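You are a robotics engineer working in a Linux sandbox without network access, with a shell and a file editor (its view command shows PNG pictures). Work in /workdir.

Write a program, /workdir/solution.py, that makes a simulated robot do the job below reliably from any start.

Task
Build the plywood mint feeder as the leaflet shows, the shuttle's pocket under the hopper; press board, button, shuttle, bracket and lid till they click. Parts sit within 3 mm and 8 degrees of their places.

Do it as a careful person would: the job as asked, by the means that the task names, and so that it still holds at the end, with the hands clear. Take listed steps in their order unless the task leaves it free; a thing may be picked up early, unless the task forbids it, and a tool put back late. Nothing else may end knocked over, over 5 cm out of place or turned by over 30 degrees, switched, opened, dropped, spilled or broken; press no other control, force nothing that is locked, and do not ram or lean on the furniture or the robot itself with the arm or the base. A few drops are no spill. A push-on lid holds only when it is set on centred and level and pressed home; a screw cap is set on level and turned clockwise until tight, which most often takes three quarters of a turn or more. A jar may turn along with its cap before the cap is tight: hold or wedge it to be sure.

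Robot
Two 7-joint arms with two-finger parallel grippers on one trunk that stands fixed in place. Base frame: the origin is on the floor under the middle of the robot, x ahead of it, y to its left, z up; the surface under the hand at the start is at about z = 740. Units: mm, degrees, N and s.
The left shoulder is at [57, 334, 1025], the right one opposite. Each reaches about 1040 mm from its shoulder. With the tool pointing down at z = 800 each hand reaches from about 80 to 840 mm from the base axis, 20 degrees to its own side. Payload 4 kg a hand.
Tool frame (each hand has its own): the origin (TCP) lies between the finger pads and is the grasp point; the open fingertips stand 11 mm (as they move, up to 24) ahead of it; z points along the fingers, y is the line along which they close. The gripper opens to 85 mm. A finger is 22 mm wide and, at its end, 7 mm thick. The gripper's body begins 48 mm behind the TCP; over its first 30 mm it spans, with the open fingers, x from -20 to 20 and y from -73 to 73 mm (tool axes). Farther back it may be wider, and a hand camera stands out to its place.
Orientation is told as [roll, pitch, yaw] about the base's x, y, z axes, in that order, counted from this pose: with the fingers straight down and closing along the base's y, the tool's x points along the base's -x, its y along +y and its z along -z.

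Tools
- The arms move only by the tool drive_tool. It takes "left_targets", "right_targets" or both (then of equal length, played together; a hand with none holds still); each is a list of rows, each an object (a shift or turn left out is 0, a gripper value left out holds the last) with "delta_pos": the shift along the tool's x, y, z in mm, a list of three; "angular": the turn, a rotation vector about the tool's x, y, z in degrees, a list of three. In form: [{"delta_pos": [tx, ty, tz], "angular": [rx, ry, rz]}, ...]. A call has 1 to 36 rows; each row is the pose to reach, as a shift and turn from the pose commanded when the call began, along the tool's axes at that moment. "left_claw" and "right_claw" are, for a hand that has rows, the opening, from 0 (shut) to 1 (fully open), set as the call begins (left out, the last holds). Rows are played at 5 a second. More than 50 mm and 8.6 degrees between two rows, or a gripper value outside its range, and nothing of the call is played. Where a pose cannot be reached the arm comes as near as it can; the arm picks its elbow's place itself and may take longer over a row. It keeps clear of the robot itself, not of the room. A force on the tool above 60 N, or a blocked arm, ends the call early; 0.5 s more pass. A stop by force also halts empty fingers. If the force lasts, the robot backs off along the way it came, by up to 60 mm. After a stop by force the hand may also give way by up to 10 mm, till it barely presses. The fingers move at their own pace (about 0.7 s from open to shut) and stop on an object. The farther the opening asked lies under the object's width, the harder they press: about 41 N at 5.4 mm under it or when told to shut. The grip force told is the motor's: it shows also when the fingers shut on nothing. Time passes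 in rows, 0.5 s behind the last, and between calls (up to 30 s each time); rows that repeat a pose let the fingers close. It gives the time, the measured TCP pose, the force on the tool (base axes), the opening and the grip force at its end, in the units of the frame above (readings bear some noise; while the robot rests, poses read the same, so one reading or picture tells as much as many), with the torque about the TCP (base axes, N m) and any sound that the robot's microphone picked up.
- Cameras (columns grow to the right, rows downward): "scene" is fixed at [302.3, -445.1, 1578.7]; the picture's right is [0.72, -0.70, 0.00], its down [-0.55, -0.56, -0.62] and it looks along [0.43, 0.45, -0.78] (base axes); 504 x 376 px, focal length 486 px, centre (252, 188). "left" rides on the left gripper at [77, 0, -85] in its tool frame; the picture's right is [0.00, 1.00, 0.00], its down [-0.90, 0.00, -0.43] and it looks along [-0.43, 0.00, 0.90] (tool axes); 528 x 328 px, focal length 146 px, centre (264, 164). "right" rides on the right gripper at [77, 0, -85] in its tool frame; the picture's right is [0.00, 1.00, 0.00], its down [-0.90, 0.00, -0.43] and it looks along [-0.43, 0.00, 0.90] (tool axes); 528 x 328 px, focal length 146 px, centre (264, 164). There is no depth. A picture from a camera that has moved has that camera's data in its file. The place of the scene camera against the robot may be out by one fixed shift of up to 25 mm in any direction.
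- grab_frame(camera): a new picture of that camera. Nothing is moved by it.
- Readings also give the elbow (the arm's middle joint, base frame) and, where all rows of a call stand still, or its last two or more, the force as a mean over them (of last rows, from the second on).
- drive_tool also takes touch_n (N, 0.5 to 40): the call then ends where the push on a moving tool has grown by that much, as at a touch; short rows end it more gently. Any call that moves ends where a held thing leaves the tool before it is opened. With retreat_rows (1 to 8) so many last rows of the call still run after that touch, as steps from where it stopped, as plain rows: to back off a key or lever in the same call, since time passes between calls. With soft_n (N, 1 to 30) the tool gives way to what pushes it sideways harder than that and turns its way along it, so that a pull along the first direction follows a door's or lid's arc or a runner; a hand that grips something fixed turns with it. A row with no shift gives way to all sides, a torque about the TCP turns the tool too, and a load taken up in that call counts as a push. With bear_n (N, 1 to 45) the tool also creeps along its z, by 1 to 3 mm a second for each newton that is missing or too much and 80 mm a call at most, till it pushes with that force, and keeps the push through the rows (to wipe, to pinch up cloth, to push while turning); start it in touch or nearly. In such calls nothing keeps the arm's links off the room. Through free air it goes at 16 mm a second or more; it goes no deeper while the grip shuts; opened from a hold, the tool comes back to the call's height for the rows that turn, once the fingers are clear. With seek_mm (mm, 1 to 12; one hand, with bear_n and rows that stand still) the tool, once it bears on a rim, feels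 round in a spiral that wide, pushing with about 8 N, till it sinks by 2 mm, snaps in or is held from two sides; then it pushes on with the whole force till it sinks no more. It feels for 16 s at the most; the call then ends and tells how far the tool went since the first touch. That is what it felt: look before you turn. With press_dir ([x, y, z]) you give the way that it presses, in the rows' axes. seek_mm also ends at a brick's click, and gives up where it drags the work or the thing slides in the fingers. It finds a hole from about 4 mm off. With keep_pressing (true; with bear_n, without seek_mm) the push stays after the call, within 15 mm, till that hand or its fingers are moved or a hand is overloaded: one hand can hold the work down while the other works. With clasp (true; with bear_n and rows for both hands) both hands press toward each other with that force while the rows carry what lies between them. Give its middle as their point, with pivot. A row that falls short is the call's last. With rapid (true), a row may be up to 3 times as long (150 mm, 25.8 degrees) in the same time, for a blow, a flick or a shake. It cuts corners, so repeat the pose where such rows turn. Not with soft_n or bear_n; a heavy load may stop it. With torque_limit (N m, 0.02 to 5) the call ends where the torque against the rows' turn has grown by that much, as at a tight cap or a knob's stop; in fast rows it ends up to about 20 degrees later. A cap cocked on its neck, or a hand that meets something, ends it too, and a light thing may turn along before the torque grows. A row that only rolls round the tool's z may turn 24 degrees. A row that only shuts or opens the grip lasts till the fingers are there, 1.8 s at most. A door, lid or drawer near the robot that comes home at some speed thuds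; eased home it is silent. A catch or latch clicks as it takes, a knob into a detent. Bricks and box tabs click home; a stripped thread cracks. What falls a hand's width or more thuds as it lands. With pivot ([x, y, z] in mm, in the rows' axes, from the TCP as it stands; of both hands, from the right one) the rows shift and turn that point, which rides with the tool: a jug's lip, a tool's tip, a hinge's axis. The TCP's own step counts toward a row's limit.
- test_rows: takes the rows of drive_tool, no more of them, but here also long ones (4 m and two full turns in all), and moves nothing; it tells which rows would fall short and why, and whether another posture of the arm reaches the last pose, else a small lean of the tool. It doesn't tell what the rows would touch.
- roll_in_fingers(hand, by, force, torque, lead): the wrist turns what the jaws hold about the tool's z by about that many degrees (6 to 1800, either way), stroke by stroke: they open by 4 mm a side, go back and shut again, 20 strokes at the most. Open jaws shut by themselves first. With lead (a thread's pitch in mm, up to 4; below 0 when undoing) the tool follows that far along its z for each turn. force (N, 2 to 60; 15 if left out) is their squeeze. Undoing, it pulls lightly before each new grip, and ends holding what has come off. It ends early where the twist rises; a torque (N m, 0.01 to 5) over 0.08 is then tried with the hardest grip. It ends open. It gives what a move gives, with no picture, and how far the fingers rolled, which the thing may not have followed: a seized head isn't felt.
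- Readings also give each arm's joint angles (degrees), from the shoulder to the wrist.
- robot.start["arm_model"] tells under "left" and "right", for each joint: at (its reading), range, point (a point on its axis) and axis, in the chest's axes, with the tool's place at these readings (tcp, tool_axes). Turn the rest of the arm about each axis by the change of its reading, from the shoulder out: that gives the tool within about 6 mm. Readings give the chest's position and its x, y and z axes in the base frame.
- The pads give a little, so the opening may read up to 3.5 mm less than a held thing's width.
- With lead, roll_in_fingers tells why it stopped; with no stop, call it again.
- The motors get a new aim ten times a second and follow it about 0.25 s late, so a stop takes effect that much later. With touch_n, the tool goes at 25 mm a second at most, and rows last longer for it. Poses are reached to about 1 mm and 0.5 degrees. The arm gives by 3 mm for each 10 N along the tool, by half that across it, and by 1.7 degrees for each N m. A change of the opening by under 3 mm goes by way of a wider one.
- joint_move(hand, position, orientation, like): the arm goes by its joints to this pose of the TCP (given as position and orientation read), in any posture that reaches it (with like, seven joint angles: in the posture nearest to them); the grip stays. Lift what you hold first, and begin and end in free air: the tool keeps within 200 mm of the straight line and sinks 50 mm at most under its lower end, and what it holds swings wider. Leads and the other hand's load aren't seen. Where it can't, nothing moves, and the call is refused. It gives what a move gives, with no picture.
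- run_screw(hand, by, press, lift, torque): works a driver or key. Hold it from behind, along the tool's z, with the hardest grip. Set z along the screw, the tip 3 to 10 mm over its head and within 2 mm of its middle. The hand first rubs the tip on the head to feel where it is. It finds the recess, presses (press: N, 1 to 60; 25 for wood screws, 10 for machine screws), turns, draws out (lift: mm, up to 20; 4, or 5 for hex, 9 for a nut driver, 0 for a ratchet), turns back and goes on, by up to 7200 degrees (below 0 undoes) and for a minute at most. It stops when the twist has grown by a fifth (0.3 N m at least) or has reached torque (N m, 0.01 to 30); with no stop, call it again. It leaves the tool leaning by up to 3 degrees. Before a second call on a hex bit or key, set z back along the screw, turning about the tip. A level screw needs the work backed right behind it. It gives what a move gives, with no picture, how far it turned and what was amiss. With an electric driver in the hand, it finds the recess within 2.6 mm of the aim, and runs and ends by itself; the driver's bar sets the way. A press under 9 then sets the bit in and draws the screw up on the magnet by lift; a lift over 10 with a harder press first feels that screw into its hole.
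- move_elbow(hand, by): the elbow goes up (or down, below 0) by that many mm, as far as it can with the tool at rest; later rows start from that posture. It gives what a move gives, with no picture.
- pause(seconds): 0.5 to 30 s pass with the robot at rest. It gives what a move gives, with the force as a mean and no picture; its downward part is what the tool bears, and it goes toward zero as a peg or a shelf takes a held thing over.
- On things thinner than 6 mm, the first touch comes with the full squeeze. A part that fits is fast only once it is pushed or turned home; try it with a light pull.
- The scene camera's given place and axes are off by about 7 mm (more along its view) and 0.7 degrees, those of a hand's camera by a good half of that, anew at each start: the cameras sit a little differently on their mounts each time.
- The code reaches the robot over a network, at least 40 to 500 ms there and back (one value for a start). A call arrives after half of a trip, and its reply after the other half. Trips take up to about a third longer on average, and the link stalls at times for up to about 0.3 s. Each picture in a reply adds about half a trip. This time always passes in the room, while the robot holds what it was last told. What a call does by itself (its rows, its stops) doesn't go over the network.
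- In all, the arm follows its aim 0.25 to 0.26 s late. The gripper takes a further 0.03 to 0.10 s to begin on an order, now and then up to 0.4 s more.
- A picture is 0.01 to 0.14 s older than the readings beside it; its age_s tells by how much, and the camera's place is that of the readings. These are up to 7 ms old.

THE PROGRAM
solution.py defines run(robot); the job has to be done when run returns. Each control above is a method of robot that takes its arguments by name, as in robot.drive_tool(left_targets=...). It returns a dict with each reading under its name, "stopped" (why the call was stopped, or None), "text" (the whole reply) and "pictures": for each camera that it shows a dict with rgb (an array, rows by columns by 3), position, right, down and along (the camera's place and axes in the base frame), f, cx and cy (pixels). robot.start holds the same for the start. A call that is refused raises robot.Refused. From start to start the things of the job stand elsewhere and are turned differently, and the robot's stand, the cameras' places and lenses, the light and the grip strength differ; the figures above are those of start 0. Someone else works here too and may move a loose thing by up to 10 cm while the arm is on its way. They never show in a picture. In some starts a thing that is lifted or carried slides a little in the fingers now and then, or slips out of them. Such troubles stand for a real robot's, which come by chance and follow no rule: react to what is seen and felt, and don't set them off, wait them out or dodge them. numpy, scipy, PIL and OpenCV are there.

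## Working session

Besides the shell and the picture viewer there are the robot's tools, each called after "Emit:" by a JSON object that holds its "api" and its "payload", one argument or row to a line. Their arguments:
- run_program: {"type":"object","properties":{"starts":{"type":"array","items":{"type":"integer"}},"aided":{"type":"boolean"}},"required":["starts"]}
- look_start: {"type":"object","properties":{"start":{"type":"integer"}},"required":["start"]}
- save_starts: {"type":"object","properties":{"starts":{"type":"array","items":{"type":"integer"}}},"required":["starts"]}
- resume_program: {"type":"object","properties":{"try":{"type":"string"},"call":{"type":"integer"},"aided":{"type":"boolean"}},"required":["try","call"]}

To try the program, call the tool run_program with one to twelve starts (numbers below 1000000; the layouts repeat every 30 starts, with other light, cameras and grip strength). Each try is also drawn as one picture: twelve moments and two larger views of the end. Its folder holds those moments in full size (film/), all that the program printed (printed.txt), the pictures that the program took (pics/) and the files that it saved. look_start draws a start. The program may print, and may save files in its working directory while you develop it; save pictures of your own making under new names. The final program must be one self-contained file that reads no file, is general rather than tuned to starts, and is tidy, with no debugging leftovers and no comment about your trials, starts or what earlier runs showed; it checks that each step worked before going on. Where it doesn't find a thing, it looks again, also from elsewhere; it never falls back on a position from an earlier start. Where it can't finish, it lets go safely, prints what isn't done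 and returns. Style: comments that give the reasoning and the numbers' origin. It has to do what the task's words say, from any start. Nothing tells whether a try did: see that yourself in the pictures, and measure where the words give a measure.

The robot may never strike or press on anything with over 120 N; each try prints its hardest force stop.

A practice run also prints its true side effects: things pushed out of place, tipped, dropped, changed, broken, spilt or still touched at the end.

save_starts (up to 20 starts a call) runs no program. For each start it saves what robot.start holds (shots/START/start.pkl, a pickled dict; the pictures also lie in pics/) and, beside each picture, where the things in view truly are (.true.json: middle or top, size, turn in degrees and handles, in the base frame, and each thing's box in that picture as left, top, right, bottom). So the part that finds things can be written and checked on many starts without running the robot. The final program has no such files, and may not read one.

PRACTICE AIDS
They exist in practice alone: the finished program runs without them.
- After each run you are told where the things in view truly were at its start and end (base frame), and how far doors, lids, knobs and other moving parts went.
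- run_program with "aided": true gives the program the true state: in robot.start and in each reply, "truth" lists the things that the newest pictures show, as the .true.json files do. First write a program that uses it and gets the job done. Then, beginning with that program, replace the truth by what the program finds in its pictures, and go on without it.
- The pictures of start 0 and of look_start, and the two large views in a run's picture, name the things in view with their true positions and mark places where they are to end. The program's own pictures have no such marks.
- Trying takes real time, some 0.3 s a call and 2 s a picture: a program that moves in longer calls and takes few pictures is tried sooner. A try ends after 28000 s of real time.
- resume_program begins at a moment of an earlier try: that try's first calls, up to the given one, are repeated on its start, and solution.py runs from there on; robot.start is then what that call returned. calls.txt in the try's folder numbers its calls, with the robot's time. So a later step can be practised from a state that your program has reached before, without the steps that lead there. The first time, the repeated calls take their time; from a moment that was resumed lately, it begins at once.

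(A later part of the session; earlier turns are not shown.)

```bash
cd /workdir && cat src/d_search.py
```

```text
# ---------------------------------------------------------------------------
# Finding things
# ---------------------------------------------------------------------------

TABLE = 740.0  # the height of the mat, from the robot's data sheet
CELL = 4.0  # of the maps of the table, which cover all that the arms reach
MAP_X, MAP_Y = np.meshgrid(np.arange(120, 1160, CELL), np.arange(-760, 760, CELL), indexing="ij")


def cell_of(points):
    rows = np.clip(np.round((points[..., 0] - MAP_X[0, 0]) / CELL), 0, MAP_X.shape[0] - 1)
    columns = np.clip(np.round((points[..., 1] - MAP_Y[0, 0]) / CELL), 0, MAP_X.shape[1] - 1)
    return rows.astype(int), columns.astype(int)


class Thing:
    """A kind of thing at a pose. While it is `lost`, the pose is only where it was last, if anywhere.

    `seat` is its pose in the base's frame once it is built in. One that has `strayed` may have tumbled.
    `moves` counts how often it has been set aside, and `taken_at` is where it was last picked up.
    """

    def __init__(self, kind, pose=None):
        self.kind, self.pose, self.seat, self.taken_at = kind, pose, None, None
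        self.lost, self.strayed, self.moves = pose is None, False, 0

    @property
    def body(self):
        return self.kind.shape, self.pose

    @property
    def middle(self):
        return apply(self.pose, self.kind.shape.centre)


def worth_of(option):
    """For a pair of a pose and its merit."""
    return option[1]


def bodies(things):
    return [thing.body for thing in things]


@functools.lru_cache(64)
def height_of(shape, pose_bytes):
    eye = np.array([600.0, 0.0, 1e6])  # so far up that its rays are as good as plumb
    rays = unit(np.stack([MAP_X, MAP_Y, np.full(MAP_X.shape, TABLE)], -1).reshape(-1, 3) - eye)
    far = cast([(shape, np.frombuffer(pose_bytes).reshape(4, 4))], eye, rays)[0]
    return np.float32(np.maximum(eye[2] + rays[:, 2] * far, TABLE)).reshape(MAP_X.shape)


def height_map(things):
    heights = np.full(MAP_X.shape, TABLE, np.float32)
    for thing in things:
        heights = np.maximum(heights, height_of(thing.kind.shape, thing.pose.tobytes()))
    return heights


def colour_map(material, views, masks, heights):
    """How much the views agree that this material is at that height over each cell."""
    points = np.stack([MAP_X, MAP_Y, heights + 0 * MAP_X], -1)
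    total, weights = 0.0, 0.03  # a tenth of what a view from 270 mm weighs
    for view, mask in zip(views, masks):
        pixels = view.project(points)
        weight = view.sample(mask, pixels) * (view.focal / np.linalg.norm(points - view.pose[:3, 3], axis=2)) ** 2
        total, weights = total + weight * view.sample(view.shares[material], pixels), weights + weight
    return total / weights


def mat_area(views):
    """The cells of the mat, without a rim of 12 mm. Nothing beyond it belongs to the job."""
    green = colour_map(MAT, views, [view.unclaimed([]) for view in views], TABLE) > 0.4
    labels, count = ndimage.label(ndimage.binary_opening(green, iterations=3))
    area = np.zeros(MAP_X.shape, np.uint8)
    if count:
        largest = labels == 1 + np.argmax(np.bincount(labels.ravel())[1:])
        cv2.fillConvexPoly(area, cv2.convexHull(np.int32(np.argwhere(largest)[:, ::-1])), 1)
    return ndimage.binary_erosion(area, iterations=3)


def best_views(views, masks, point, radius, count):
    """The views that show the most of a ball there, and in the most detail."""
    ball = point + 0.6 * radius * np.r_[np.eye(3)[:2], -np.eye(3)[:2], np.zeros((1, 3))]
    worth = [view.sample(mask, view.project(ball)[None]).mean() / np.linalg.norm(point - view.pose[:3, 3])
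             for view, mask in zip(views, masks)]
    return [k for k in np.argsort(worth)[::-1][:count] if worth[k] > 0]


class Patch:
    """A small, coarse cut-out of a view, in which a drawn shape is slid over its colours."""

    def __init__(self, view, mask, point, kind, slides):
        self.view, self.kind = view, kind
        centre = view.project(point)
        ball = point + kind.shape.radius * unit(np.array(list(itertools.product((-1, 0, 1), repeat=3))))
        half = np.clip(np.abs(view.project(ball) - centre).max(), 4, 400)
        step = max(1.0, half / 18)
        moves = np.clip((view.project(point + slides) - centre) / step, -30, 30)
        inner = int(half / step) + 3
        spare = int(np.abs(moves).max()) + 2
        self.moves = moves + spare
        grid = centre + step * np.mgrid[-inner - spare:inner + spare + 1, -inner - spare:inner + spare + 1].T
        self.rays = view.rays(grid[spare:-spare, spare:-spare].reshape(-1, 2))
        self.side = 2 * inner + 1

        def cut(image):
            return view.sample(cv2.blur(image, (round(step), round(step))), grid)

        self.mask = cut(mask)
        self.colours = {material: cut(view.shares[material] * mask)
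                        for solid in kind.shape.solids for material in set(solid.materials)}

    def score(self, pose):
        """For each slide: the area whose colour fits, less that which doesn't and less the thing's
        own colour in a band around it. Also the whole area."""
        _, _, material, owner = cast([(self.kind.shape, pose)], self.view.pose[:3, 3], self.rays)
        material, inside = material.reshape(self.side, -1), np.uint8(owner == 0).reshape(self.side, -1)
        band = cv2.dilate(inside, np.ones((7, 7), np.uint8)) - cv2.dilate(inside, np.ones((3, 3), np.uint8))
        total = -0.5 * cv2.matchTemplate(self.mask, np.float32(inside), cv2.TM_CCORR)
        for each, colour in self.colours.items():
            stencil = 1.5 * inside * (material == each) - 0.7 * band * (each == self.kind.colour)
            total += cv2.matchTemplate(colour, np.float32(stencil), cv2.TM_CCORR)
        return self.view.sample(total, self.moves[None])[0], inside.sum()


def doubt_of(kind, pose, place, loose=False):
    """How far a pose may be out. What lies plainly as it was laid out has only three freedoms."""
    plain = not loose and lean(pose) < 1.5 and kind not in (DECK, BRACKET, WALL)
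    spin = kind.folds > 0 or not plain
    return np.array([place, place, 0, 0, 0, 2.0 * place * spin] if plain else
                    [place, place, 0.7 * place, 1.5 * place, 1.5 * place, 2.0 * place])


def merit(kind, pose, views, things):
    """One figure for what `match` gives. Right poses get over 0.4 in a close view. Only about two
    thirds of the clear tube's edges ever show, which is made up for."""
    edges, colours = match(kind.shape, pose, views, bodies(things))
    return edges * (0.4 + 0.6 * colours) * (1.5 if kind is TUBE else 1)


def buried_share(points, things):
    """The share of the points that is in the table or in things. Cup, tube and rack have hollows that
    the models lack."""
    buried = points[:, 2] < TABLE - 2
    for thing in things:
        local = apply(inv(thing.pose), points)
        if thing.kind not in (CUP, TUBE, RACK) and thing.kind.shape.boxes(local).any():
            buried |= np.any([solid.buries(local) for solid in thing.kind.shape.solids], axis=0)
    return buried.mean()


def coverage(shape, pose, colour, views, others):
    """The share that the shape accounts for of what has its colour round it on the mat and is nothing else."""
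    own = stray = 0.0
    for view in views:
        pixels, each = pixels_round(view, shape, pose, 0.5)
        _, _, material, owner = view.cast([(shape, pose), *others], pixels)
        shares = view.shares[:, pixels[:, 1], pixels[:, 0]]
        beyond = np.maximum(0, shares[colour] - shares[material, np.arange(len(pixels))])
        eye, rays = view.pose[:3, 3], view.rays(pixels)
        inside = view.lens.area[cell_of(eye + rays * (TABLE - eye[2]) / np.minimum(rays[:, 2:], -1e-3))]
        own += shares[colour, owner == 0].sum() * each
        stray += beyond[(owner > 0) | (owner < 0) & inside].sum() * each
    return (own + 1) / (own + stray + 1)


def fallen_merit(kind, pose, views, things):
    """The merit of a pose that may be anywhere, when all else is known.

    One that is sunk into other things or hidden by them has few edges to prove, so it must also account
    for its colour and be neither buried nor afloat.
    """
    points = apply(pose, kind.shape.skin)
    buried = max(buried_share(points, things), buried_share(apply(pose, kind.filling[::11]), things))
    afloat = max(0, (points[:, 2] - height_map(things)[cell_of(points)]).min() - 4)
    explained = coverage(kind.shape, pose, kind.colour, views, bodies(things))
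    return merit(kind, pose, views, things) * min(1, explained + 0.1) / (1 + 8 * buried + afloat / 10)


def refit(kind, pose, views, things, loose, doubt=4, rating=merit):
    """The pose near this one that the views bear out best, and its merit."""
    pose = fit(kind.shape, pose, views, doubt_of(kind, pose, doubt, loose), bodies(things),
               [max(2, share * doubt) for share in (2, 1.5, 1, 0.7, 0, 0)])
    return pose, rating(kind, pose, views, things)


def flipped(kind, pose, axis):
    """The pose after a half turn about the thing's own x, y or z axis. The tube is known by its band."""
    middle = kind.shape.solids[1].centre if kind is TUBE else kind.shape.centre
    return pose @ shift(*middle) @ turn(*180 * np.eye(3)[axis]) @ shift(*-middle)


def lid_is_other_way_up(pose, view):
    """The lid's outline is the same upside down. Its top is evenly red, with the darkest spots at
    over 0.7 of the brightest; on its hollow side the inner wall brings that under 0.5. From less than
    35 degrees over its face, that can't be told."""
    sight = unit(apply(inv(pose), view.pose[:3, 3]) - LID.shape.centre)[2]
    spots = np.concatenate([circle(radius) for radius in (5, 9, 12.5)])
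    spots = apply(pose, np.c_[spots, np.full(len(spots), LID.shape.high[2] * (sight > 0))])
    dark, bright = np.percentile(view.sample(view.rgb[..., 0], view.project(spots)[None]), [8, 85])
    return abs(sight) > 0.57 and (dark < 0.6 * bright) == (sight > 0)


def find_leaflet(views, area):
    """The leaflet is the largest pale patch on the mat, and its foot is that patch's long near edge."""
    pale = (colour_map(WHITE, views, [view.unclaimed([]) for view in views], TABLE) > 0.3) & area
    labels, count = ndimage.label(ndimage.binary_opening(ndimage.binary_closing(pale, iterations=2)))
    sizes = np.bincount(labels.ravel())[1:]
    if not count or sizes.max() * CELL ** 2 < 100 ** 2:
        return None
    cells = np.c_[MAP_X.ravel(), MAP_Y.ravel(), np.zeros(MAP_X.size)][labels.ravel() == 1 + sizes.argmax()]
    options = []
    for yaw in range(-150, -29, 2):
        across, back, _ = apply(turn(z=-yaw), cells).T
        front = np.percentile(back, 0.5)
        foot = across[back < front + 20]
        middle = np.percentile(foot, [2, 98]).mean()
        options.append((len(foot), turn(z=yaw) @ shift(middle, front - LEAFLET.shape.low[1], TABLE)))
    pose = max(options, key=lambda option: option[0])[1]
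    return fit(LEAFLET.shape, pose, views, (10, 10, 0, 0, 0, 3), reaches=(8, 5, 3))


def seeds(kind, views, masks, area, ground, fallen):
    """The cells over which the views show the most of the thing's colour."""
    shape = kind.shape
    marks = [(kind.colour, next(solid.centre[2] for solid in shape.solids if kind.colour in solid.materials))]
    if fallen:  # it lies low then, and the button may show nothing but its black back
        marks += [(kind.colour, 6.0)] + [(BLACK, 10.0)] * (kind is BUTTON)
    signs = np.max([ndimage.gaussian_filter(colour_map(colour, views, masks, ground + level) * area,
                                            min(0.35 * shape.radius, 50) / CELL) for colour, level in marks], axis=0)
    peaks = np.argwhere((signs == ndimage.maximum_filter(signs, size=5)) & (signs > max(0.25 * signs.max(), 0.01)))
    return sorted(map(tuple, peaks), key=lambda cell: -signs[cell])[:4]


def guesses_at(kind, rest, foot, views, masks):
    """For each heading of the thing in that attitude: how well its colours fit near the foot, and where."""
    shape = kind.shape
    span = np.linspace(-1, 1, 21) * max(14, 0.5 * shape.radius)
    slides = np.stack(np.meshgrid(span, span, [0.0]), -1).reshape(-1, 3)
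    middle = foot + apply(rest, shape.centre) * UP
    patches = [Patch(views[k], masks[k], middle, kind, slides)
               for k in best_views(views, masks, middle, shape.radius, 4)]
    level = lean(rest) < 1 or lean(rest) > 179
    for yaw in range(0, 360 if not level else 360 // kind.folds if kind.folds else 1, 12) if patches else ():
        pose = turn(z=yaw) @ rest
        pose = shift(*middle - apply(pose, shape.centre)) @ pose
        scores, areas = zip(*[patch.score(pose) for patch in patches])
        scores = np.sum(scores, axis=0) / (sum(areas) + 10)
        yield scores.max(), shift(*slides[scores.argmax()]) @ pose


def search(kind, views, things, area, falls=None):
    """The pose in the area that the views bear out best, and its merit; the things are known.

    The thing is taken to lie as it was laid out, or else in one of the attitudes `falls`, on the mat
    or on top of other things.
    """
    shape, fallen = kind.shape, falls is not None
    masks = [view.unclaimed(things) for view in views]
    ground = ndimage.grey_opening(height_map(things), size=5) if fallen else np.full(MAP_X.shape, TABLE)
    guesses = []
    for cell in seeds(kind, views, masks, area, ground, fallen):
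        for height, rest in itertools.product({TABLE, round(ground[cell])}, falls if fallen else kind.rests):
            guesses += guesses_at(kind, rest, np.array([MAP_X[cell], MAP_Y[cell], height]), views, masks)
    tried, best = [], (None, 0.0)
    for score, pose in sorted(guesses, key=lambda guess: -guess[0]):
        if len(tried) == (10 if fallen else 5) or score < 0.02:
            break
        if any(gap(pose, other)[0] < 0.4 * shape.radius and gap(pose, other)[1] < 18 for other in tried):
            continue
        tried.append(pose)
        middle = apply(pose, shape.centre)
        near = [views[k] for k in best_views(views, masks, middle, shape.radius, 6)]
        if near:
            wide = max(3.0, min(9.0, 0.12 * shape.radius * near[0].scale(middle)))
            pose = fit(shape, pose, near, doubt_of(kind, pose, 6, fallen), bodies(things),
                       (wide, wide, 0.7 * wide, 3, 2, 2))
            best = max(best, (pose, (fallen_merit if fallen else merit)(kind, pose, near, things)), key=worth_of)
    return best


def shake(kind, best, views, things):
    """Tries poses round the best (pose, merit) so far, since what lies on or between other things is at
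    no height or angle that could be guessed.

    Most tries are a little askew, and moved toward what is under them. The rest are the other way round,
    since a thing's ends may look alike from afar, or on another of its faces.
    """
    chance, heights, centre = np.random.default_rng(0), height_map(things), kind.shape.centre
    faces = itertools.cycle(kind.rests[:1] + kind.falls)
    for number in range(80):
        pose = best[0]
        if number % 8 == 0:
            pose = flipped(kind, pose, number % 3)
        elif number % 8 == 4:
            face = next(faces)
            pose = swing(pose[:3, :3] @ face[2, :3], UP) @ pose
            pose = shift(*apply(best[0], centre) - apply(pose, centre)) @ pose
        else:
            pose = nudged(pose, chance.normal(0, (4, 4, 4, 12, 12, 8)), centred(kind.shape, pose))
            points = apply(pose, kind.shape.skin)
            pose = shift(z=chance.random() * min(20, (heights[cell_of(points)] - points[:, 2]).max())) @ pose
        best = max(best, refit(kind, pose, views, things, True, 5, fallen_merit), key=worth_of)
    return best[0]


def search_fallen(kind, views, things, area, likely):
    """The best pose and its merit for a thing that may have fallen, or may be near a likely pose.

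    A pose with more freedom always fits a little better, so each kind of pose has to beat the plainer
    ones by a margin: as it was laid out, lying on another face, leaning, and then anyhow.
    """
    masks = [view.unclaimed(things) + np.float32(0.1) * view.clear for view in views]

    def near(pose):
        return [views[k] for k in best_views(views, masks, apply(pose, kind.shape.centre), kind.shape.radius, 4)]

    def better(best, pose, margin):
        worth = 0.0 if pose is None else fallen_merit(kind, pose, near(pose), things)
        return (pose, worth) if worth > best[1] + margin else best

    best = better((None, 0.0), search(kind, views, things, area)[0], 0)
    for pose in likely:
        best = better(best, refit(kind, pose, near(pose), things, True)[0], 0.05)
    for falls, enough in ((kind.rests + kind.falls, 0.7), (kind.leans, 0.55)):
        if best[1] < enough:
            best = better(best, search(kind, views, things, area, falls)[0], 0.08)
    if best[0] is None:
        return best
    return better(best, shake(kind, best, near(best[0]), things), 0.08 if lean(best[0]) < 12 else 0.01)


def search_base(views, things, area, likely, built):
    """The best pose and its merit for the base, with the parts that are built on it. It is too flat to
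    tumble, but may have come down with one side on something; that has to fit clearly better."""
    def fitted(pose, loose, doubt=4):
        return refit(BASE, pose, views, things + [Thing(part.kind, pose @ part.seat) for part in built], loose, doubt)

    poses = [pose for pose in (search(BASE, views, things, area)[0], *likely) if pose is not None]
    if not poses:
        return None, 0.0
    flat = max((fitted(levelled(pose), False) for pose in poses), key=worth_of)
    foot, spin = shift(*flat[0][:3, 3]), turn(z=heading(flat[0]))
    tilts = [(0, 0), *np.concatenate([circle(angle, corners=8) for angle in (7, 16, 27)])]
    raised = max((fitted(foot @ BASE.grounded(turn(*tilt) @ spin), True, 6) for tilt in tilts), key=worth_of)
    flat, raised = fitted(flat[0], False), fitted(raised[0], True)
    return raised if raised[1] > flat[1] + 0.08 and is_raised(raised[0]) else flat


def levelled(pose):
    return shift(*pose[:2, 3], TABLE) @ turn(z=heading(pose))


def is_raised(pose):
    """Whether the base or the deck has something under it: the thinnest part tilts them by 1.8 degrees."""
    return lean(pose) > 1.2 or pose[2, 3] > TABLE + 3


def flat_on(base, kind, things):
    """The poses, 12 mm and 15 degrees apart, at which a thing has room to lie on the base's plate."""
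    flat = kind.grounded(kind.rests[0])
    poses = (base.pose @ shift(x, y, BASE.shape.solids[0].corners[:, 2].max()) @ turn(z=yaw) @ flat
             for x, y, yaw in itertools.product(range(-60, 61, 12), range(-36, 37, 12), range(0, 360, 15)))
    return [pose for pose in poses if clearance(apply(pose, kind.shape.skin[::4]), things) > -3]


def bottom_of(kind, pose):
    return apply(pose, kind.shape.corners)[:, 2].min()


def on_mat(kind, pose):
    """Heights are only seen to about 2 mm and tilts to a degree: what comes that near to the mat is
    taken to touch it, or to lie flat on it."""
    rise = bottom_of(kind, pose) - TABLE
    return pose if rise > 2.5 else levelled(pose) if lean(pose) < 1.3 else shift(z=-rise) @ pose
```

```bash
cd /workdir && cat src/c_vision.py
```

```text
# ---------------------------------------------------------------------------
# Pictures
# ---------------------------------------------------------------------------

# The colours below are measured in pictures that were scaled to give the mat the first of them.
TYPICAL = np.array([(105, 125, 90), (180, 148, 89), (65, 50, 32), (165, 82, 26), (180, 52, 39),
                    (205, 202, 172), (42, 56, 110), (34, 84, 36), (45, 43, 33), (160, 155, 128),
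                    (62, 61, 52), (140, 158, 123), (25, 25, 22)], float)  # of a face that looks up

# For each material, in light and in shade: the mean, spread and correlations of colour_features.
COLOUR_CLOUDS = (
    (MAT, (-0.15, -0.29, 4.78), (0.02, 0.03, 0.14), (0.22, 0.09, 0.19)),
    (WOOD, (0.18, -0.46, 4.98), (0.03, 0.04, 0.15), (-0.49, -0.25, 0.31)),
    (WOOD, (0.20, -0.47, 4.44), (0.04, 0.05, 0.19), (-0.44, -0.02, 0.07)),
    (BURNT, (0.21, -0.31, 4.18), (0.04, 0.06, 0.19), (-0.30, -0.09, 0.15)),
    (BURNT, (0.15, -0.41, 3.72), (0.14, 0.19, 0.33), (-0.61, -0.49, 0.27)),
    (ORANGE, (0.63, -0.90, 4.28), (0.10, 0.21, 0.33), (-0.75, -0.69, 0.56)),
    (RED, (1.03, -0.23, 4.46), (0.19, 0.06, 0.24), (-0.63, -0.62, 0.67)),
    (WHITE, (0.01, -0.16, 5.29), (0.03, 0.03, 0.16), (-0.22, -0.02, 0.20)),
    (BLUE, (-0.20, 0.46, 4.23), (0.12, 0.28, 0.33), (-0.84, 0.60, -0.47)),
    (GREEN, (-0.69, -0.64, 3.79), (0.25, 0.16, 0.42), (0.91, 0.70, 0.75)),
    (BLACK, (0.04, -0.19, 3.97), (0.06, 0.07, 0.50), (-0.08, -0.05, 0.30)),
    (STEEL, (0.03, -0.17, 4.95), (0.05, 0.06, 0.43), (-0.48, -0.15, 0.51)),
    (GREY, (0.02, -0.12, 4.21), (0.03, 0.03, 0.18), (0.06, 0.01, 0.22)),
    (GLASS, (-0.11, -0.22, 4.63), (0.03, 0.04, 0.16), (0.40, 0.12, 0.20)),
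)

# Gloss and shade make one material look like another; that counts for so much.
ALIKE = np.eye(HAND + 1, dtype=np.float32)
ALIKE[WOOD, BURNT] = ALIKE[BLACK, BURNT] = ALIKE[BURNT, GREY] = ALIKE[STEEL, GREY] = 0.5
ALIKE[BURNT, WOOD] = ALIKE[BLACK, STEEL] = ALIKE[WHITE, STEEL] = ALIKE[GREY, BLACK] = 0.7
ALIKE[BURNT, BLACK] = ALIKE[BLACK, GREY] = ALIKE[STEEL, WHITE] = 1.0
ALIKE[MAT, GLASS] = ALIKE[GLASS, MAT] = ALIKE[STEEL, BLACK] = 0.3


def colour_features(rgb):
    """Redness, blueness and brightness, as logarithms; the 12 tames the grain of dark pixels."""
    red, green, blue = np.moveaxis(np.log(rgb + 12.0), -1, 0)
    return np.stack([red - green, blue - green, (red + green + blue) / 3], -1)


def material_shares(rgb):
    """For each colour, how likely each material is."""
    features = colour_features(rgb).reshape(-1, 3).astype(np.float32)
    odds = np.zeros((HAND + 1, len(features)), np.float32)
    for material, mean, spread, (a, b, c) in COLOUR_CLOUDS:
        cloud = np.outer(spread, spread) * [[1, a, b], [a, 1, c], [b, c, 1]]
        root = np.linalg.cholesky(np.linalg.inv(cloud)).astype(np.float32)
        far = (((features - np.float32(mean)) @ root) ** 2).sum(1)
        odds[material] += np.prod(np.diag(root)) * (1 + far / 8) ** -5.5  # Student's t, 8 degrees
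    odds /= odds.sum(0) + 0.1  # the rest is for colours that nothing of the kit has
    return (ALIKE @ odds).reshape(len(ALIKE), *rgb.shape[:-1])


class Lens:
    """What is learnt about one hand's camera: the error of its mount, its colour of the mat, and the
    mat's cells, beyond which its pictures show the room."""

    def __init__(self):
        self.error = np.eye(4)
        self.mat = self.area = None


def picture_pose(picture):
    pose = shift(*picture["position"])
    u, _, v = np.linalg.svd(np.c_[picture["right"], picture["down"], picture["along"]])
    pose[:3, :3] = u @ v
    return pose


class View:
    """One picture of a hand's camera, in colours that are evened out by those of the mat."""

    def __init__(self, picture, lens, tool, opening, load=()):
        """`load` has the corners of a held thing that is only in the way, in the tool's frame."""
        self.lens, self.tool, self.stated = lens, tool, picture_pose(picture)
        self.blinds = [solid.corners for solid in hand_shape(round(np.clip(opening, 0, 85))).solids] + list(load)
        self.focal, self.middle = picture["f"], np.array([picture["cx"], picture["cy"]]) - 0.5
        rgb = np.asarray(picture["rgb"], np.float32)
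        self.size = np.array(rgb.shape[1::-1])
        self.rgb = rgb * np.float32(TYPICAL[MAT] / self.mat_colour(rgb))
        self.claims = {}

    def mat_colour(self, rgb):
        """The first picture is taken from high up, where the mat fills the middle of the view."""
        rows, columns = rgb.shape[:2]
        if self.lens.mat is None:
            middle = rgb[rows // 5:rows // 2, columns // 4:-columns // 4]
            self.lens.mat = np.median(middle.reshape(-1, 3), 0)
        sample = rgb[::4, ::4].reshape(-1, 3)
        off = np.abs(colour_features(sample) - colour_features(self.lens.mat))
        mat = sample[(off < (0.07, 0.1, 0.5)).all(1)]
        return np.median(mat, 0) if len(mat) > len(sample) // 20 else self.lens.mat

    @property
    def pose(self):
        return self.stated @ self.lens.error

    def project(self, points):
        """Pixels; what lies behind the camera comes out far outside the picture."""
        local = apply(inv(self.pose), points)
        pixels = local[..., :2] / np.maximum(local[..., 2:], 1) * self.focal + self.middle
        return np.where(local[..., 2:] > 1, pixels, -1e4)

    def rays(self, pixels):
        local = np.c_[(pixels - self.middle) / self.focal, np.ones(len(pixels))]
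        return unit(local) @ self.pose[:3, :3].T

    def cast(self, scene, pixels):
        return cast(scene, self.pose[:3, 3], self.rays(pixels))

    def scale(self, point):
        """Pixels for each mm at that point."""
        return self.focal / max(apply(inv(self.pose), point)[2], 20)

    def sample(self, image, pixels):
        pixels = np.float32(pixels)
        return cv2.remap(image, pixels[..., 0], pixels[..., 1], cv2.INTER_LINEAR)

    def render(self, scene):
        """Material and list index of what each pixel should show, in blocks of 2 x 2 pixels."""
        grid = np.stack(np.meshgrid(*[np.arange(0.5, n, 2) for n in self.size]), -1)
        _, _, material, owner = self.cast(scene, grid.reshape(-1, 2))
        return [cv2.resize(np.int16(image).reshape(grid.shape[:2]), tuple(self.size),
                           interpolation=cv2.INTER_NEAREST) for image in (material, owner)]

    def clear(self):
        """1 where the camera's own hand is not in the way. The links are only roughly known."""
        mask = np.ones(self.size[::-1], np.uint8)
        for index, corners in enumerate(self.blinds):
            pixels = self.project(apply(self.tool, corners))
            if pixels.min() > -1e4:
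                outline = cv2.convexHull(np.int32(np.round(pixels)))
                cv2.fillConvexPoly(mask, outline, 0)
                cv2.polylines(mask, [outline], True, 0, 3 if index < 4 else 9)
        mask[:4] = mask[-4:] = mask[:, :4] = mask[:, -4:] = 0
        return mask

    def shows(self, points):
        pixels = np.clip(np.round(self.project(points)), 0, self.size - 1).astype(int)
        return self.clear[pixels[..., 1], pixels[..., 0]] > 0

    def shares(self):
        return material_shares(self.rgb)

    def unclaimed(self, things):
        """1 where the picture shows something else than the hand and these things."""
        mask = self.clear.copy()
        for thing in things:
            key = (thing.kind.name, thing.pose.tobytes())
            if key not in self.claims:
                material, owner = self.render([thing.body])
                agrees = np.take_along_axis(self.shares, material[None], 0)[0] > 0.4
                claim = (owner == 0) & (agrees | (thing.kind is LEAFLET))  # it pictures every part
                self.claims[key] = cv2.dilate(np.uint8(claim), np.ones((3, 3), np.uint8)) > 0
            mask[self.claims[key]] = 0
        return np.float32(mask)

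    def expected_edges(self, shape, pose, others, spacing):
        """Points along the shape's edges that should show, each with the direction across the edge
        in the picture and the step in colour that is expected there."""
        edges, eye = shape.edges, apply(inv(pose), self.pose[:3, 3])
        facing = np.einsum("ij,ikj->ki", eye - edges[:, :2].mean(1), edges[:, 2:]) > 0
        sharp = (edges[:, 2] * edges[:, 3]).sum(1) < SMOOTH
        ends = apply(pose, edges[(facing[0] != facing[1]) | (sharp & facing[0]), :2])
        ends = ends[apply(inv(self.pose), ends)[..., 2].min(1) > 5]
        along = np.diff(self.project(ends), axis=1)[:, 0]
        lengths = np.minimum(np.linalg.norm(along, axis=1), 600) + 1e-6
        marks = np.arange(spacing / 2, lengths.sum(), spacing)
        which = np.searchsorted(np.cumsum(lengths), marks)
        back = (np.cumsum(lengths)[which] - marks) / lengths[which]
        points = ends[which, 1] + back[:, None] * (ends[which, 0] - ends[which, 1])
        keep = self.shows(points)
        points, across = points[keep], unit(along[which][keep])[:, ::-1] * (-1, 1)
        # An edge counts if it is in front, and is the strongest within 1.5 pixels.
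        beside = self.project(points) + np.array([-1.5, -0.2, 0.2, 1.5])[:, None, None] * across
        far, normal, material, owner = self.cast([(shape, pose), *others], beside.reshape(-1, 2))
        far, material, owner = far.reshape(4, -1), material.reshape(4, -1), owner.reshape(4, -1)
        normal = normal.reshape(4, -1, 3)
        same = (material[1:] == material[:-1]) & ((normal[1:] * normal[:-1]).sum(2) > SMOOTH)
        steps = np.diff(TYPICAL[material] * (0.65 + 0.35 * np.clip(normal[..., 2:], 0, 1)), axis=0)
        size = np.linalg.norm(steps, axis=2) * ~same
        distance = np.linalg.norm(points - self.pose[:3, 3], axis=1)
        own = np.where(owner[1:3] == 0, far[1:3], np.inf).min(0)
        keep = (np.abs(own - distance) < 2.5 + distance / self.focal) & (far[1:3].min(0) > own - 2) \
            & (size[1] > 14) & (same[::2] | (size[::2] + 20 < 0.9 * size[1])).all(0)
        return points[keep], across[keep], steps[1, keep]

    def edges(self, shape, pose, others, reach):
        """The expected edge points with how far off, in pixels, and how clear each is in the picture."""
        spacing = np.clip(self.scale(apply(pose, shape.centre)) * shape.radius / 25, 1, 4)
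        points, across, step = self.expected_edges(shape, pose, others, spacing)
        if not len(points):
            return points, across, np.zeros(0), np.zeros(0)
        places = np.arange(-reach - 1.5, reach + 1.51, 0.5)
        lines = self.project(points)[:, None] + places[:, None] * across[:, None]
        along = across[:, None, ::-1] * (1, -1)
        profile = sum(self.sample(self.rgb, lines + side * along) for side in (-0.7, 0, 0.7)) / 3
        rise, places = profile[:, 4:] - profile[:, :-4], places[2:-2]
        size = np.linalg.norm(rise, axis=2)
        peak = (size[:, 1:-1] >= size[:, :-2]) & (size[:, 1:-1] > size[:, 2:])
        fitting = (rise * unit(step)[:, None]).sum(2)[:, 1:-1] > 0.3 * size[:, 1:-1]
        # A step much stronger than the expected one is no better a match for that.
        strength = np.minimum(size[:, 1:-1] / np.clip(0.4 * np.linalg.norm(step, axis=1), 16, 45)[:, None], 1.5)
        merit = peak * fitting * strength * np.exp(-0.8 * (places[1:-1] / reach) ** 2)
        rows, best = np.arange(len(points)), merit.argmax(1)
        before, at, after = (size[rows, best + k] for k in range(3))
        off = places[best + 1] + 0.25 * np.clip((before - after) / np.minimum(before - 2 * at + after, -1e-6), -1, 1)
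        clarity = np.clip(1.5 * (peak * fitting * strength)[rows, best] - 0.3, 0, 1)
        return points, across, off, clarity


SMOOTH = 0.68  # faces that differ by under 47 degrees show no edge between them


def edge_equations(view, shape, pose, others, reach, frame):
    """Least squares for one view. The unknowns are the shift and turn of the shape in that frame, and
    those of the camera on its mount."""
    points, across, off, clarity = view.edges(shape, pose, others, reach)
    local = apply(inv(view.pose), points)
    # How a pixel moves across its edge as the point moves in the camera's frame.
    rate = np.c_[across, -(across * local[:, :2]).sum(1) / local[:, 2]] * view.focal / local[:, 2:]
    moved, lever = rate @ view.pose[:3, :3].T @ frame[:3, :3], apply(inv(frame), points)
    slope = np.c_[moved, np.radians(np.cross(lever, moved)), -rate, -np.radians(np.cross(local, rate))]
    # Neighbouring points share their errors: a view is worth 60 points of 0.3 pixels at most.
    weight = clarity / (1 + (off / max(0.4, reach / 3)) ** 2) / 0.3 ** 2 * 60 / (60 + len(off))
    return slope.T @ (slope * weight[:, None]), slope.T @ (weight * off)


def centred(shape, pose):
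    """The robot's axes, at the shape's centre."""
    return shift(*apply(pose, shape.centre))


def nudged(pose, change, frame):
    return frame @ twist(change) @ inv(frame) @ pose


def fit(shape, pose, views, doubt, others=(), reaches=(6, 4, 3, 2, 2), frame=None):
    """Moves the pose till the shape's edges lie on those in the views.

    `doubt` is how far the given pose may be out, in shifts along and turns about the frame's axes.
    Each round looks for the edges within its reach, in pixels.
    """
    frame = centred(shape, pose) if frame is None else frame
    trust, change = np.maximum(doubt, 1e-3) ** -2.0, np.zeros(6)
    for reach in reaches:
        system, pull, now = np.diag(trust), -trust * change, nudged(pose, change, frame)
        for view in views:
            matrix, vector = edge_equations(view, shape, now, others, reach, frame @ shift(*change[:3]))
            system, pull = system + matrix[:6, :6], pull + vector[:6]
        change += np.linalg.solve(system, pull)
    return nudged(pose, change, frame)


def calibrate(things, doubts, views, reaches):
    """Fits the things and the mounts of the cameras together. A mount may be out by some 5 mm and
    0.4 degrees; that shows because the views look at the same things from many sides."""
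    lenses = list(dict.fromkeys(view.lens for view in views))
    trust = np.maximum(np.concatenate([*doubts, *[(5, 5, 5, 0.4, 0.4, 0.4)] * len(lenses)]), 1e-3) ** -2.0
    firsts, count = [thing.pose for thing in things], len(things)
    change = np.array([np.zeros(6)] * count + [np.r_[each.error[:3, 3], rotvec(each.error)] for each in lenses])
    for reach in reaches:
        system, pull = np.diag(trust), -trust * change.ravel()
        for (k, thing), view in itertools.product(enumerate(things), views):
            others = [other.body for other in things if other is not thing]
            matrix, vector = edge_equations(view, *thing.body, others, reach, centred(*thing.body))
            rows = np.r_[6 * k + np.arange(6), 6 * (count + lenses.index(view.lens)) + np.arange(6)]
            system[np.ix_(rows, rows)] += matrix
            pull[rows] += vector
        change += np.linalg.solve(system, pull).reshape(-1, 6)
        for thing, first, six in zip(things, firsts, change):
            thing.pose = nudged(first, six, centred(thing.kind.shape, first))
        for lens, six in zip(lenses, change[count:]):
            lens.error = twist(six)


def pixels_round(view, shape, pose, margin):
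    """Some 50 by 50 clear pixels in the box round the shape, widened by that share, and the area of each."""
    corners = view.project(apply(pose, shape.corners))
    spare = margin * np.ptp(np.clip(corners, 0, view.size), axis=0).max()
    low, high = (np.int32(np.clip(end, 0, view.size - 1)) for end in (corners.min(0) - spare, corners.max(0) + spare))
    step = max(1, int((high - low).max() + 1) // 50)
    pixels = np.mgrid[low[0]:high[0] + 1:step, low[1]:high[1] + 1:step].reshape(2, -1).T
    return pixels[view.clear[pixels[:, 1], pixels[:, 0]] > 0], step ** 2


def match(shape, pose, views, others=()):
    """How well the views bear the pose out, from 0 to 1: by the edges found in their places and by
    the colours between them."""
    found = count = alike = area = 0.0
    for view in views:
        _, _, off, clarity = view.edges(shape, pose, others, 2)
        found, count = found + (clarity * np.exp(-off ** 2)).sum(), count + len(off)
        pixels, each = pixels_round(view, shape, pose, 0)
        _, _, material, owner = view.cast([(shape, pose), *others], pixels)
        own = owner == 0
        shares = material_shares(view.rgb[pixels[own, 1], pixels[own, 0]])
        alike += shares[material[own], np.arange(own.sum())].sum() * each
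        area += own.sum() * each
    return found / (count + 5), alike / (area + 5)
```

```bash
cd /workdir && sed -n 1,380p src/g_job.py
```

```text
# ---------------------------------------------------------------------------
# The job
# ---------------------------------------------------------------------------

class Step:
    """A part's seat in the base's frame, and how far it is pushed in from its first touch.

    A part that has to click comes with the point of it at which it can be pressed home. `host` is
    the part whose play it has to follow.
    """

    def __init__(self, kind, seat, depth, click_point=None, host=None):
        self.kind, self.seat, self.depth = kind, shift(*seat), depth
        self.click_point, self.host = click_point, host
        self.part, self.clicked, self.tries = None, False, 0

    def undo(self):
        """The part is no longer where it was put, and has to be found and put in again."""
        self.part.seat, self.part.lost = None, True
        self.part, self.clicked = None, False


def leaflet_steps():
    bracket = Step(BRACKET, (22, 30, 79), 8, (38, 0, 20))
    return [Step(BOARD, (-38, -36, 19), 4, (0, 0, 4)), Step(BUTTON, (52, -36, 15), 10, (0, 0, 23)),
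            Step(CUP, (-31, 22, 15), 2), Step(SERVO, (5.5, 53, 49), 10),
            Step(WALL, (-76, 34, 4), 11), Step(WALL, (76, 34, 4), 11), Step(DECK, (0, 34, 73), 10),
            Step(SHUTTLE, (0, 53, 79.6), 4, (-2, 2, 17.6)), bracket,
            Step(TUBE, (22, 30, 87.5), 13, host=bracket), Step(LID, (22, 30, 163.5), 9, (0, 0, 11.8), bracket)]


# Where the hands look from (x, y, z, yaw, tilt): over the leaflet's top, then lower for the detail.
HIGH_STATIONS = ((450, 120, 1080, 0, 0), (540, 150, 1060, 5, 30), (500, 380, 1080, 60, 0), (600, 330, 1060, 45, 25))
LOW_STATIONS = ((600, 350, 920, 90), (610, 200, 920, 135), (450, 330, 920, 180), (450, 80, 920, 90))
SEARCH_ORDER = (BASE, DECK, WALL, WALL, RACK, BOARD, STAND, CUP, TUBE, SHUTTLE, BRACKET, BUTTON, LID, SERVO, PAD)
FAST = (BOARD, BUTTON)  # these click into the base itself
# Where a part is tried, beside its seat: there twice, then on a ring as wide as the seats' lead-ins.
FEELING = [(0, 0), (0, 0), *circle(1.7, corners=6)[[0, 3, 1, 4, 2, 5]]]
FOUND = 0.3  # wrong poses get a merit of 0.27 at most
EXPECTED = 0.2  # this is enough where the thing is expected anyway, and nothing else fits better
SEATED = 1.3  # of the tolerance, since pictures err by 1 mm; what has missed its seat is far over that


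def top_of(thing):
    return apply(thing.pose, thing.kind.shape.corners)[:, 2].max()


def over(thing, tool, opening):
    """The tool's pose, lifted till the fingers are 22 mm over the thing."""
    return shift(z=top_of(thing) + 22 - apply(tool, hand_points(round(opening)))[:, 2].min()) @ tool


class Job:
    """What is known of the kit and of the steps, and the actions that carry the work forward."""

    def __init__(self, robot):
        self.sounds, self.failures = collections.Counter(), collections.Counter()
        self.arms = [Arm(robot, side, self.sounds) for side in ("left", "right")]
        self.kit = [Thing(kind) for kind in (LEAFLET, *SEARCH_ORDER)]
        self.leaflet, self.base = self.kit[:2]
        self.steps, self.area, self.troubles = leaflet_steps(), None, 0
        self.base_handy = False  # both hands reach all of the base
        self.shaken = False  # something may have struck the feeder since it was last looked over
        self.unheard = 0  # clicks that pressing has failed to bring about
        self.chance = np.random.default_rng(0)

    @property
    def things(self):
        """Those whose places are known. That of a built part is while the base stands."""
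        stands = not self.base.lost and not any(arm.held is self.base for arm in self.arms)
        return [thing for thing in self.kit if not thing.lost and (stands or thing.seat is None)]

    @property
    def built(self):
        return [thing for thing in self.kit if thing.seat is not None]

    @property
    def undone(self):
        return [step for step in self.steps if step.part is None]

    @property
    def loose_parts(self):
        return [thing for thing in self.things if thing.kind.pinches and thing.seat is None
                and thing is not self.base and not any(arm.held is thing for arm in self.arms)]

    @property
    def strays(self):
        """Loose parts that have come to lie on the feeder."""
        return [thing for thing in self.loose_parts if self.on_feeder(thing)]

    @property
    def holder(self):
        return next((arm for arm in self.arms if arm.held), None)

    def others(self, thing):
        return [other for other in self.things if other is not thing]

    def at_feeder(self, thing):
        """The base's corners are 118 mm from its middle."""
        return thing.pose is not None and np.linalg.norm((thing.middle - self.base.middle)[:2]) < 130

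    def on_feeder(self, thing):
        """Whether it reaches over the base's rim by more than the 3 mm that the two places may be out."""
        points = apply(inv(self.base.pose) @ thing.pose, thing.kind.shape.skin)
        return (np.abs(points[:, :2]) < BASE.shape.high[:2] - 3).all(1).any()

    def partner(self, arm):
        return self.arms[arm is self.arms[0]]

    def travel(self, arm, target, opening=None):
        other = self.partner(arm)
        arm.travel(target, [*self.things, hand_at(other.pose, other.opening)], opening)

    def park(self, arm):
        if gap(arm.pose, arm.parking)[0] > 30:
            self.travel(arm, arm.parking)

    def go(self, arm, target, opening=None):
        self.park(self.partner(arm))
        self.travel(arm, target, opening)

    def put(self, thing, pose):
        """Notes where a thing is. The base takes along what is built on it."""
        thing.pose, thing.lost = pose, False
        if thing is self.base:
            thing.pose = pose if is_raised(pose) else levelled(pose)
            for part in self.built:
                part.pose = thing.pose @ part.seat

    # --- Finding things ---

    def get_ready(self):
        """Lifts the hands over everything, and brings each arm into the posture that the plans assume."""
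        for arm in self.arms:
            arm.follow([shift(-30, 0, 1100 - arm.pose[2, 3]) @ arm.pose], opening=85)
        for arm in self.arms:
            if arm.twisted:
                arm.untwist()
            arm.follow([arm.parking])

    def look_from(self, stations):
        """A view from each (arm, pose) that there is a way to."""
        views = []
        for arm, pose in stations:
            if self.holder in (arm, None) and arm.route(arm.pose, pose, self.others(arm.held), arm.load):
                self.go(arm, pose, None if arm.held else 85)
                views.append(arm.look(past_load=True))
        return views

    def survey(self):
        """Looks over the whole mat, learns how the cameras sit and finds the kit."""
        views = []
        for stations, arms in ((HIGH_STATIONS, self.arms), (LOW_STATIONS, self.arms[::-1])):
            views += self.look_from([(arm, arm.own(*station)) for arm in arms for station in stations])
            self.area = self.arms[0].lens.area = self.arms[1].lens.area = mat_area(views)
            pose = find_leaflet(views, self.area)
            if pose is not None:
                self.put(self.leaflet, pose)
        for thing in self.kit[1:]:
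            pose, worth = search(thing.kind, views, self.things, self.area)
            dbg(f"found {thing.kind.name} {worth:.2f}")  #D
            # Until the base has shown the cameras' errors, nothing fits well.
            if worth > (FOUND if thing.kind.pinches and thing is not self.base else FOUND / 2):
                self.put(thing, pose)
                if thing is self.base:
                    calibrate([thing], [(4, 4, 0, 0, 0, 2)], views, (8, 6, 5, 4, 3, 3, 2, 2))
        sharp = [thing for thing in self.things if thing.kind not in (LEAFLET, TUBE, STAND, PAD)]
        calibrate(sharp, [doubt_of(thing.kind, thing.pose, 3) for thing in sharp], views, (3, 2, 2))
        deck, stand = (self.kit[1 + SEARCH_ORDER.index(kind)] for kind in (DECK, STAND))
        if stand.lost and not deck.lost and is_raised(deck.pose):  # the deck hides what it lies on
            self.put(stand, levelled(deck.pose))

    def safe_height(self, arm):
        """The TCP's height at which the hand and its load pass over all parts. A lost one may still be on
        the feeder, whose top is at 176 mm."""
        tops = [top_of(thing) for thing in self.kit if thing.kind.pinches and thing is not arm.held
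                and (not thing.lost or thing.pose is not None and self.on_feeder(thing))]
        top = np.clip(max(tops, default=0), TABLE + TUBE.shape.high[2], TABLE + 176)
        return top + 30 + max(24, arm.load[:, 2].max() if arm.held else 0)

    def stations_round(self, point):
        """Three poses from which the nearer hand sees that place."""
        arm = self.holder or self.arms[int(point[1] < 0)]
        way = (point - arm.shoulder) * (1, 1, 0)
        place = arm.shoulder + unit(way) * np.clip(np.linalg.norm(way), 380, 610)
        ahead = math.degrees(math.atan2(way[1], way[0])) + 180
        return [(arm, shift(*place[:2], self.safe_height(arm) + 20) @ turn(z=ahead + side) @ TOOL_DOWN)
                for side in (-115, 0, 115)]

    def near(self, point, radius):
        return self.area & (np.hypot(MAP_X - point[0], MAP_Y - point[1]) < radius)

    def stations_all_over(self):
        """Poses like those of the survey, but never the same twice, so as to see behind things."""
        return [(arm, shift(*self.chance.uniform(-40, 40, 2)) @ arm.own(x, y, max(z, self.safe_height(arm)), *angles))
                for arm in self.arms for x, y, z, *angles in LOW_STATIONS + HIGH_STATIONS[1::2]]

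    def check_places(self, things, views):
        """Follows those of the things that have been moved or uncovered."""
        for thing in things:
            kind, others = thing.kind, self.others(thing)
            pose, worth = search(kind, views, others, self.area if thing.lost else self.near(thing.middle, 130))
            if worth > 0.4 and (thing.lost or worth > refit(kind, thing.pose, views, others, False, 2)[1] + 0.25):
                dbg(f"  moved {kind.name} {worth:.2f} {pose[:2, 3]} {thing.lost or gap(pose, thing.pose)} {dbg_off(kind, pose)}")  #D
                self.put(thing, pose)

    def find_again(self, thing):
        """Looks for a lost thing round its last place, then over the whole mat, and then round the
        place that has looked most like it."""
        kind, things, views = thing.kind, self.others(self.holder and self.holder.held), []
        thing.strayed, pose = True, thing.pose
        likely = [pose for pose in (thing.pose, thing.taken_at) if pose is not None]
        likely += [self.base.pose @ step.seat for step in self.undone[:2] if step.kind is kind]
        for closely, enough in ((True, 0.4), (False, 0.5), (True, FOUND)):
            if closely and pose is None:
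                continue
            middle = apply(pose, kind.shape.centre) if closely else None
            views += self.look_from(self.stations_round(middle) if closely else self.stations_all_over())
            area = self.near(middle, 200) if closely else self.area
            if not closely:  # a part that has been moved might else be taken for the lost one
                self.check_places([self.base] * (not self.base.lost) + self.loose_parts, views)
                if kind is WALL:  # wood on wood shows by its edges alone
                    likely += flat_on(self.base, kind, things)
            if thing is self.base:
                pose, worth = search_base(views, things, area, likely, self.built)
            else:
                pose, worth = search_fallen(kind, views, things, area, likely)
            dbg(f"find again {kind.name} {worth:.2f} {None if pose is None else (pose[:3, 3], round(heading(pose)), round(lean(pose)))} {dbg_off(kind, pose)}")  #D
            for view in views[-3:]:  #D
                dbg_view(self, view, "again", [] if pose is None else [(kind.shape, pose)], bodies(self.things))  #D
            if worth > enough:
                self.put(thing, on_mat(kind, pose))
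                return self.check_places([other for other in self.kit if other.kind in (RACK, STAND, PAD)], views)
        raise Trouble(f"the {kind.name} was not found")

    def confirm(self, thing, view):
        """Fits a loose thing anew in a close view; tells whether it lies the way round that was thought.

        Some things look much the same after a half turn, and any may have been moved by 10 cm.
        """
        kind, others, options = thing.kind, self.others(thing), []
        for pose in [thing.pose] + [flipped(kind, thing.pose, 2)] * (kind in (BOARD, SERVO, DECK)):
            pose = fit(kind.shape, pose, [view], doubt_of(kind, pose, 3) * (1, 1, 0.1, 0.5, 0.5, 1), bodies(others))
            options.append((pose, merit(kind, pose, [view], others)))
        if thing.strayed and kind is not LID:  # it may lie aslant; the lid's glossy rim would seem raised
            pose, worth = refit(kind, thing.pose, [view], others, True, 3)
            options.append((on_mat(kind, pose), worth - 0.12))
        pose, worth = max(options, key=worth_of)
        moved = worth < 0.55 and search(kind, [view], others, self.near(thing.middle, 130))[1] > worth + 0.12
        dbg(f"confirm {kind.name} {[round(float(o[1]), 2) for o in options]} moved {np.round(gap(pose, thing.pose), 1)} {moved} {dbg_off(kind, pose)}")  #D
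        dbg_view(self, view, "confirm", [(kind.shape, pose)], bodies(others))  #D
        if moved or worth < EXPECTED:
            thing.lost = True
            raise Trouble(f"the {kind.name} is not where it was")
        if worth < 0.4:  # too little shows for this one view to overrule what was known
            pose = thing.pose
        if kind is LID and thing.strayed and lid_is_other_way_up(pose, view):
            pose = flipped(LID, thing.pose, 0)
        angle = gap(pose, thing.pose)[1]
        self.put(thing, pose)
        return angle < 90

    # --- Handling ---

    def see_grip(self, arm, view, grip, doubt, start=np.zeros(6)):
        """Fits the held thing in its hand's view, from that pose in the hand; gives the pose and its merit.
        The doubt and the change to start from count from the pads, which hold it near their ends."""
        kind, others = arm.held.kind, self.others(arm.held)
        pads = view.tool @ shift(z=tip_reach(arm.opening) - 6)
        pose = nudged(view.tool @ grip, start, pads)
        pose = fit(kind.shape, pose, [view], doubt, bodies(others), (4, 3, 2, 2), pads)
        return inv(view.tool) @ pose, merit(kind, pose, [view], others)

    def track_grip(self, arm, view):
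        """Follows a part that has slid along the fingers or that its weight has turned between the pads,
        and tells whether it shows there at all. Light and background alone favour a slid pose by up to
        0.08, and a turned one by up to 0.14 more."""
        def best(doubt, slides, turns):
            return max((self.see_grip(arm, view, arm.seen, doubt, np.array([0, 0, z, 0, angle, 0]))
                        for z in slides for angle in turns), key=worth_of)

        kind = arm.held.kind
        still, slid = best(np.zeros(6), [0], [0]), best((0, 0, 2, 0, 0, 0), range(0, 17, 4), [0])
        seen = slid if slid[1] > still[1] + 0.09 else still
        weight = apply(arm.seen, kind.weight) - (0, 0, tip_reach(arm.opening) - 6)
        lever = np.cross(weight, -view.tool[2, :3])[1]
        turned = slid  #D
        if abs(lever) > 5:
            turned = best((0, 0, 2, 0, 4, 0), (0, 4, 8), np.sign(lever) * np.array([4, 12, 20]))
            if turned[1] > slid[1] + 0.15 and lever * rotvec(turned[0] @ inv(arm.seen))[1] > 0:
                seen = turned
        dbg_grip(self, arm, view, "hover", [still, slid, turned], seen)  #D
        arm.grip, arm.seen = seen[0] @ inv(arm.seen) @ arm.grip, seen[0]
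        arm.held.pose = arm.pose @ arm.grip
        # Small parts are mostly behind the fingers, and the shuttle is as pale as the deck under it.
        return kind is SHUTTLE or max(seen[1], slid[1]) > (0.25 if kind in (WALL, DECK, BRACKET, LID) else 0.1)

    def take(self, move):
        """Looks at the thing from over it, grips it and notes how it lies between the pads."""
        arm, thing, pinch, opening = move.arm, move.thing, move.pinch, move.opening
        self.failures.update(move.manners)  # till it has worked
        self.go(arm, over(thing, move.take, opening), opening)
        if not self.confirm(thing, arm.look()):
            raise Trouble(f"the {thing.kind.name} lies the other way round")
        tool = thing.pose @ move.held
        arm.settle(shift(z=-16) @ over(thing, tool, opening), 1.2)
        for _ in range(3):  # a plate of 6 mm is squeezed out if the pads end a good 1 mm too high
            if (gap(arm.pose, tool)[0] > 1.5 or (arm.pose - tool)[2, 3] > 0.75) and abs(arm.force[2]) < 3:
                arm.follow([tool], 4, touch_n=8)
        dbg(f"take {thing.kind.name} {arm.side} tilt {lean(move.held @ TOOL_DOWN):.0f}/{lean(tool @ TOOL_DOWN):.0f} pinch {pinch.cost:.1f} w {pinch.width:.0f} cost {move.cost:.1f} off {(inv(tool) @ arm.pose)[:3, 3]}")  #D
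        thing.lost = True  # unless all goes well, the fingers may have pushed it
        if arm.pose[2, 3] > tool[2, 3] + 3:
            raise Trouble(f"the fingers did not get round the {thing.kind.name}")
        arm.fingers(pinch.width - 4.5 if pinch.thin else 0)  # 5.4 mm under the width gives the full force
        grip = inv(arm.pose) @ thing.pose
        middle, line = apply(grip, pinch.middle), grip[:3, :3] @ move.held[:3, 1]
        # The pads give by up to 3.5 mm; in a makeshift hold the part may also turn to a narrower side.
        if not (arm.grips and -3.5 - 0.2 * pinch.width * (pinch.cost > POOR) < arm.opening - pinch.width < 3):
            dbg(f"  opening {arm.opening} for {pinch.width}")  #D
            arm.fingers(opening)
            raise Trouble(f"the fingers did not close on the {thing.kind.name}")
        # The pads bring the part to their middle, and turn flat sides square to them.
        square = np.eye(4) if pinch.line is None else swing(line, np.array(Y_LINE))
        arm.grip = shift(middle[0], 0, middle[2]) @ square @ shift(*-middle) @ grip
        arm.held, arm.width, thing.lost, thing.taken_at = thing, arm.opening, False, thing.pose
        self.failures.subtract(move.manners)
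        view = arm.look()
        arm.seen = self.see_grip(arm, view, arm.grip, (2, 1, 0, 1, 2, 2))[0]
        dbg_grip(self, arm, view, "taken", [self.see_grip(arm, view, g, np.zeros(6)) for g in (arm.grip, arm.seen)], None)  #D
        self.shaken |= thing.strayed and self.at_feeder(thing)
        if move.way_out is not None:
            dbg(f"  way out {move.way_out}")  #D
            arm.follow([shift(z=2) @ arm.pose, shift(*move.way_out[:2], 2) @ arm.pose], 5, touch_n=10)

    def let_go(self, arm):
        thing, arm.held = arm.held, None
        arm.fingers(arm.width + LEAVE_PLAY)
        arm.follow([over(thing, arm.pose, arm.opening)], 12)

    def set_down(self, arm, goal, stays):
        """Lowers the held thing till it touches and lets go. Unless it `stays` so, it is looked for anew."""
        thing = arm.held
        self.go(arm, shift(z=20) @ goal @ inv(arm.grip))
        self.track_grip(arm, arm.look())
        arm.settle(shift(z=6) @ goal @ inv(arm.grip), 2)
        arm.press(4, 2.4)
        dbg(f"set down {thing.kind.name} lean {lean(goal):.0f} off {(thing.pose - goal)[:3, 3]} force {arm.force}")  #D
        thing.lost = True
        self.let_go(arm)
        if stays:
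            self.put(thing, shift(*(thing.pose - goal)[:2, 3]) @ goal)
            self.confirm(thing, arm.look())

    def proper_takes(self, thing):
        return takes(self.arms, thing, proper_grasps(thing.kind, thing.pose), self.things, self.failures)

    def move_aside(self, thing, holds):
        """Brings a thing to where it can be taken by one of the holds. The more often it has been moved
        in vain, the more the choice of its place and heading is left to chance."""
        kind, proper = thing.kind, self.proper_takes(thing)
        makeshift = functools.cache(lambda: takes(self.arms, thing, makeshift_grasps(kind, thing.pose),
                                                  self.things, self.failures)[:96])
        arms, laid = {arm for arm, _ in holds} or self.arms, kind.grounded(kind.rests[0])
        for number, attitudes in enumerate(ways_down(thing)):
            stays, places = number == 0, []
            for cost, place in spare_places(arms, thing, room_needed(kind, stays), self.things, self.area):
                useless = stays and not within(holds, place @ laid)
                places.append((cost + self.chance.uniform(0, thing.moves) + 3 * useless, place))

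            def goals_for(move):
                rests = map(kind.grounded, attitudes(move))
                return [(cost, place @ rest) for rest in rests for cost, place in places]

            move = first_move(proper, goals_for, self.things) or first_move(makeshift(), goals_for, self.things)
            if move:
                self.take(move)
                thing.moves += 1
                return self.set_down(move.arm, move.goal, stays)
```

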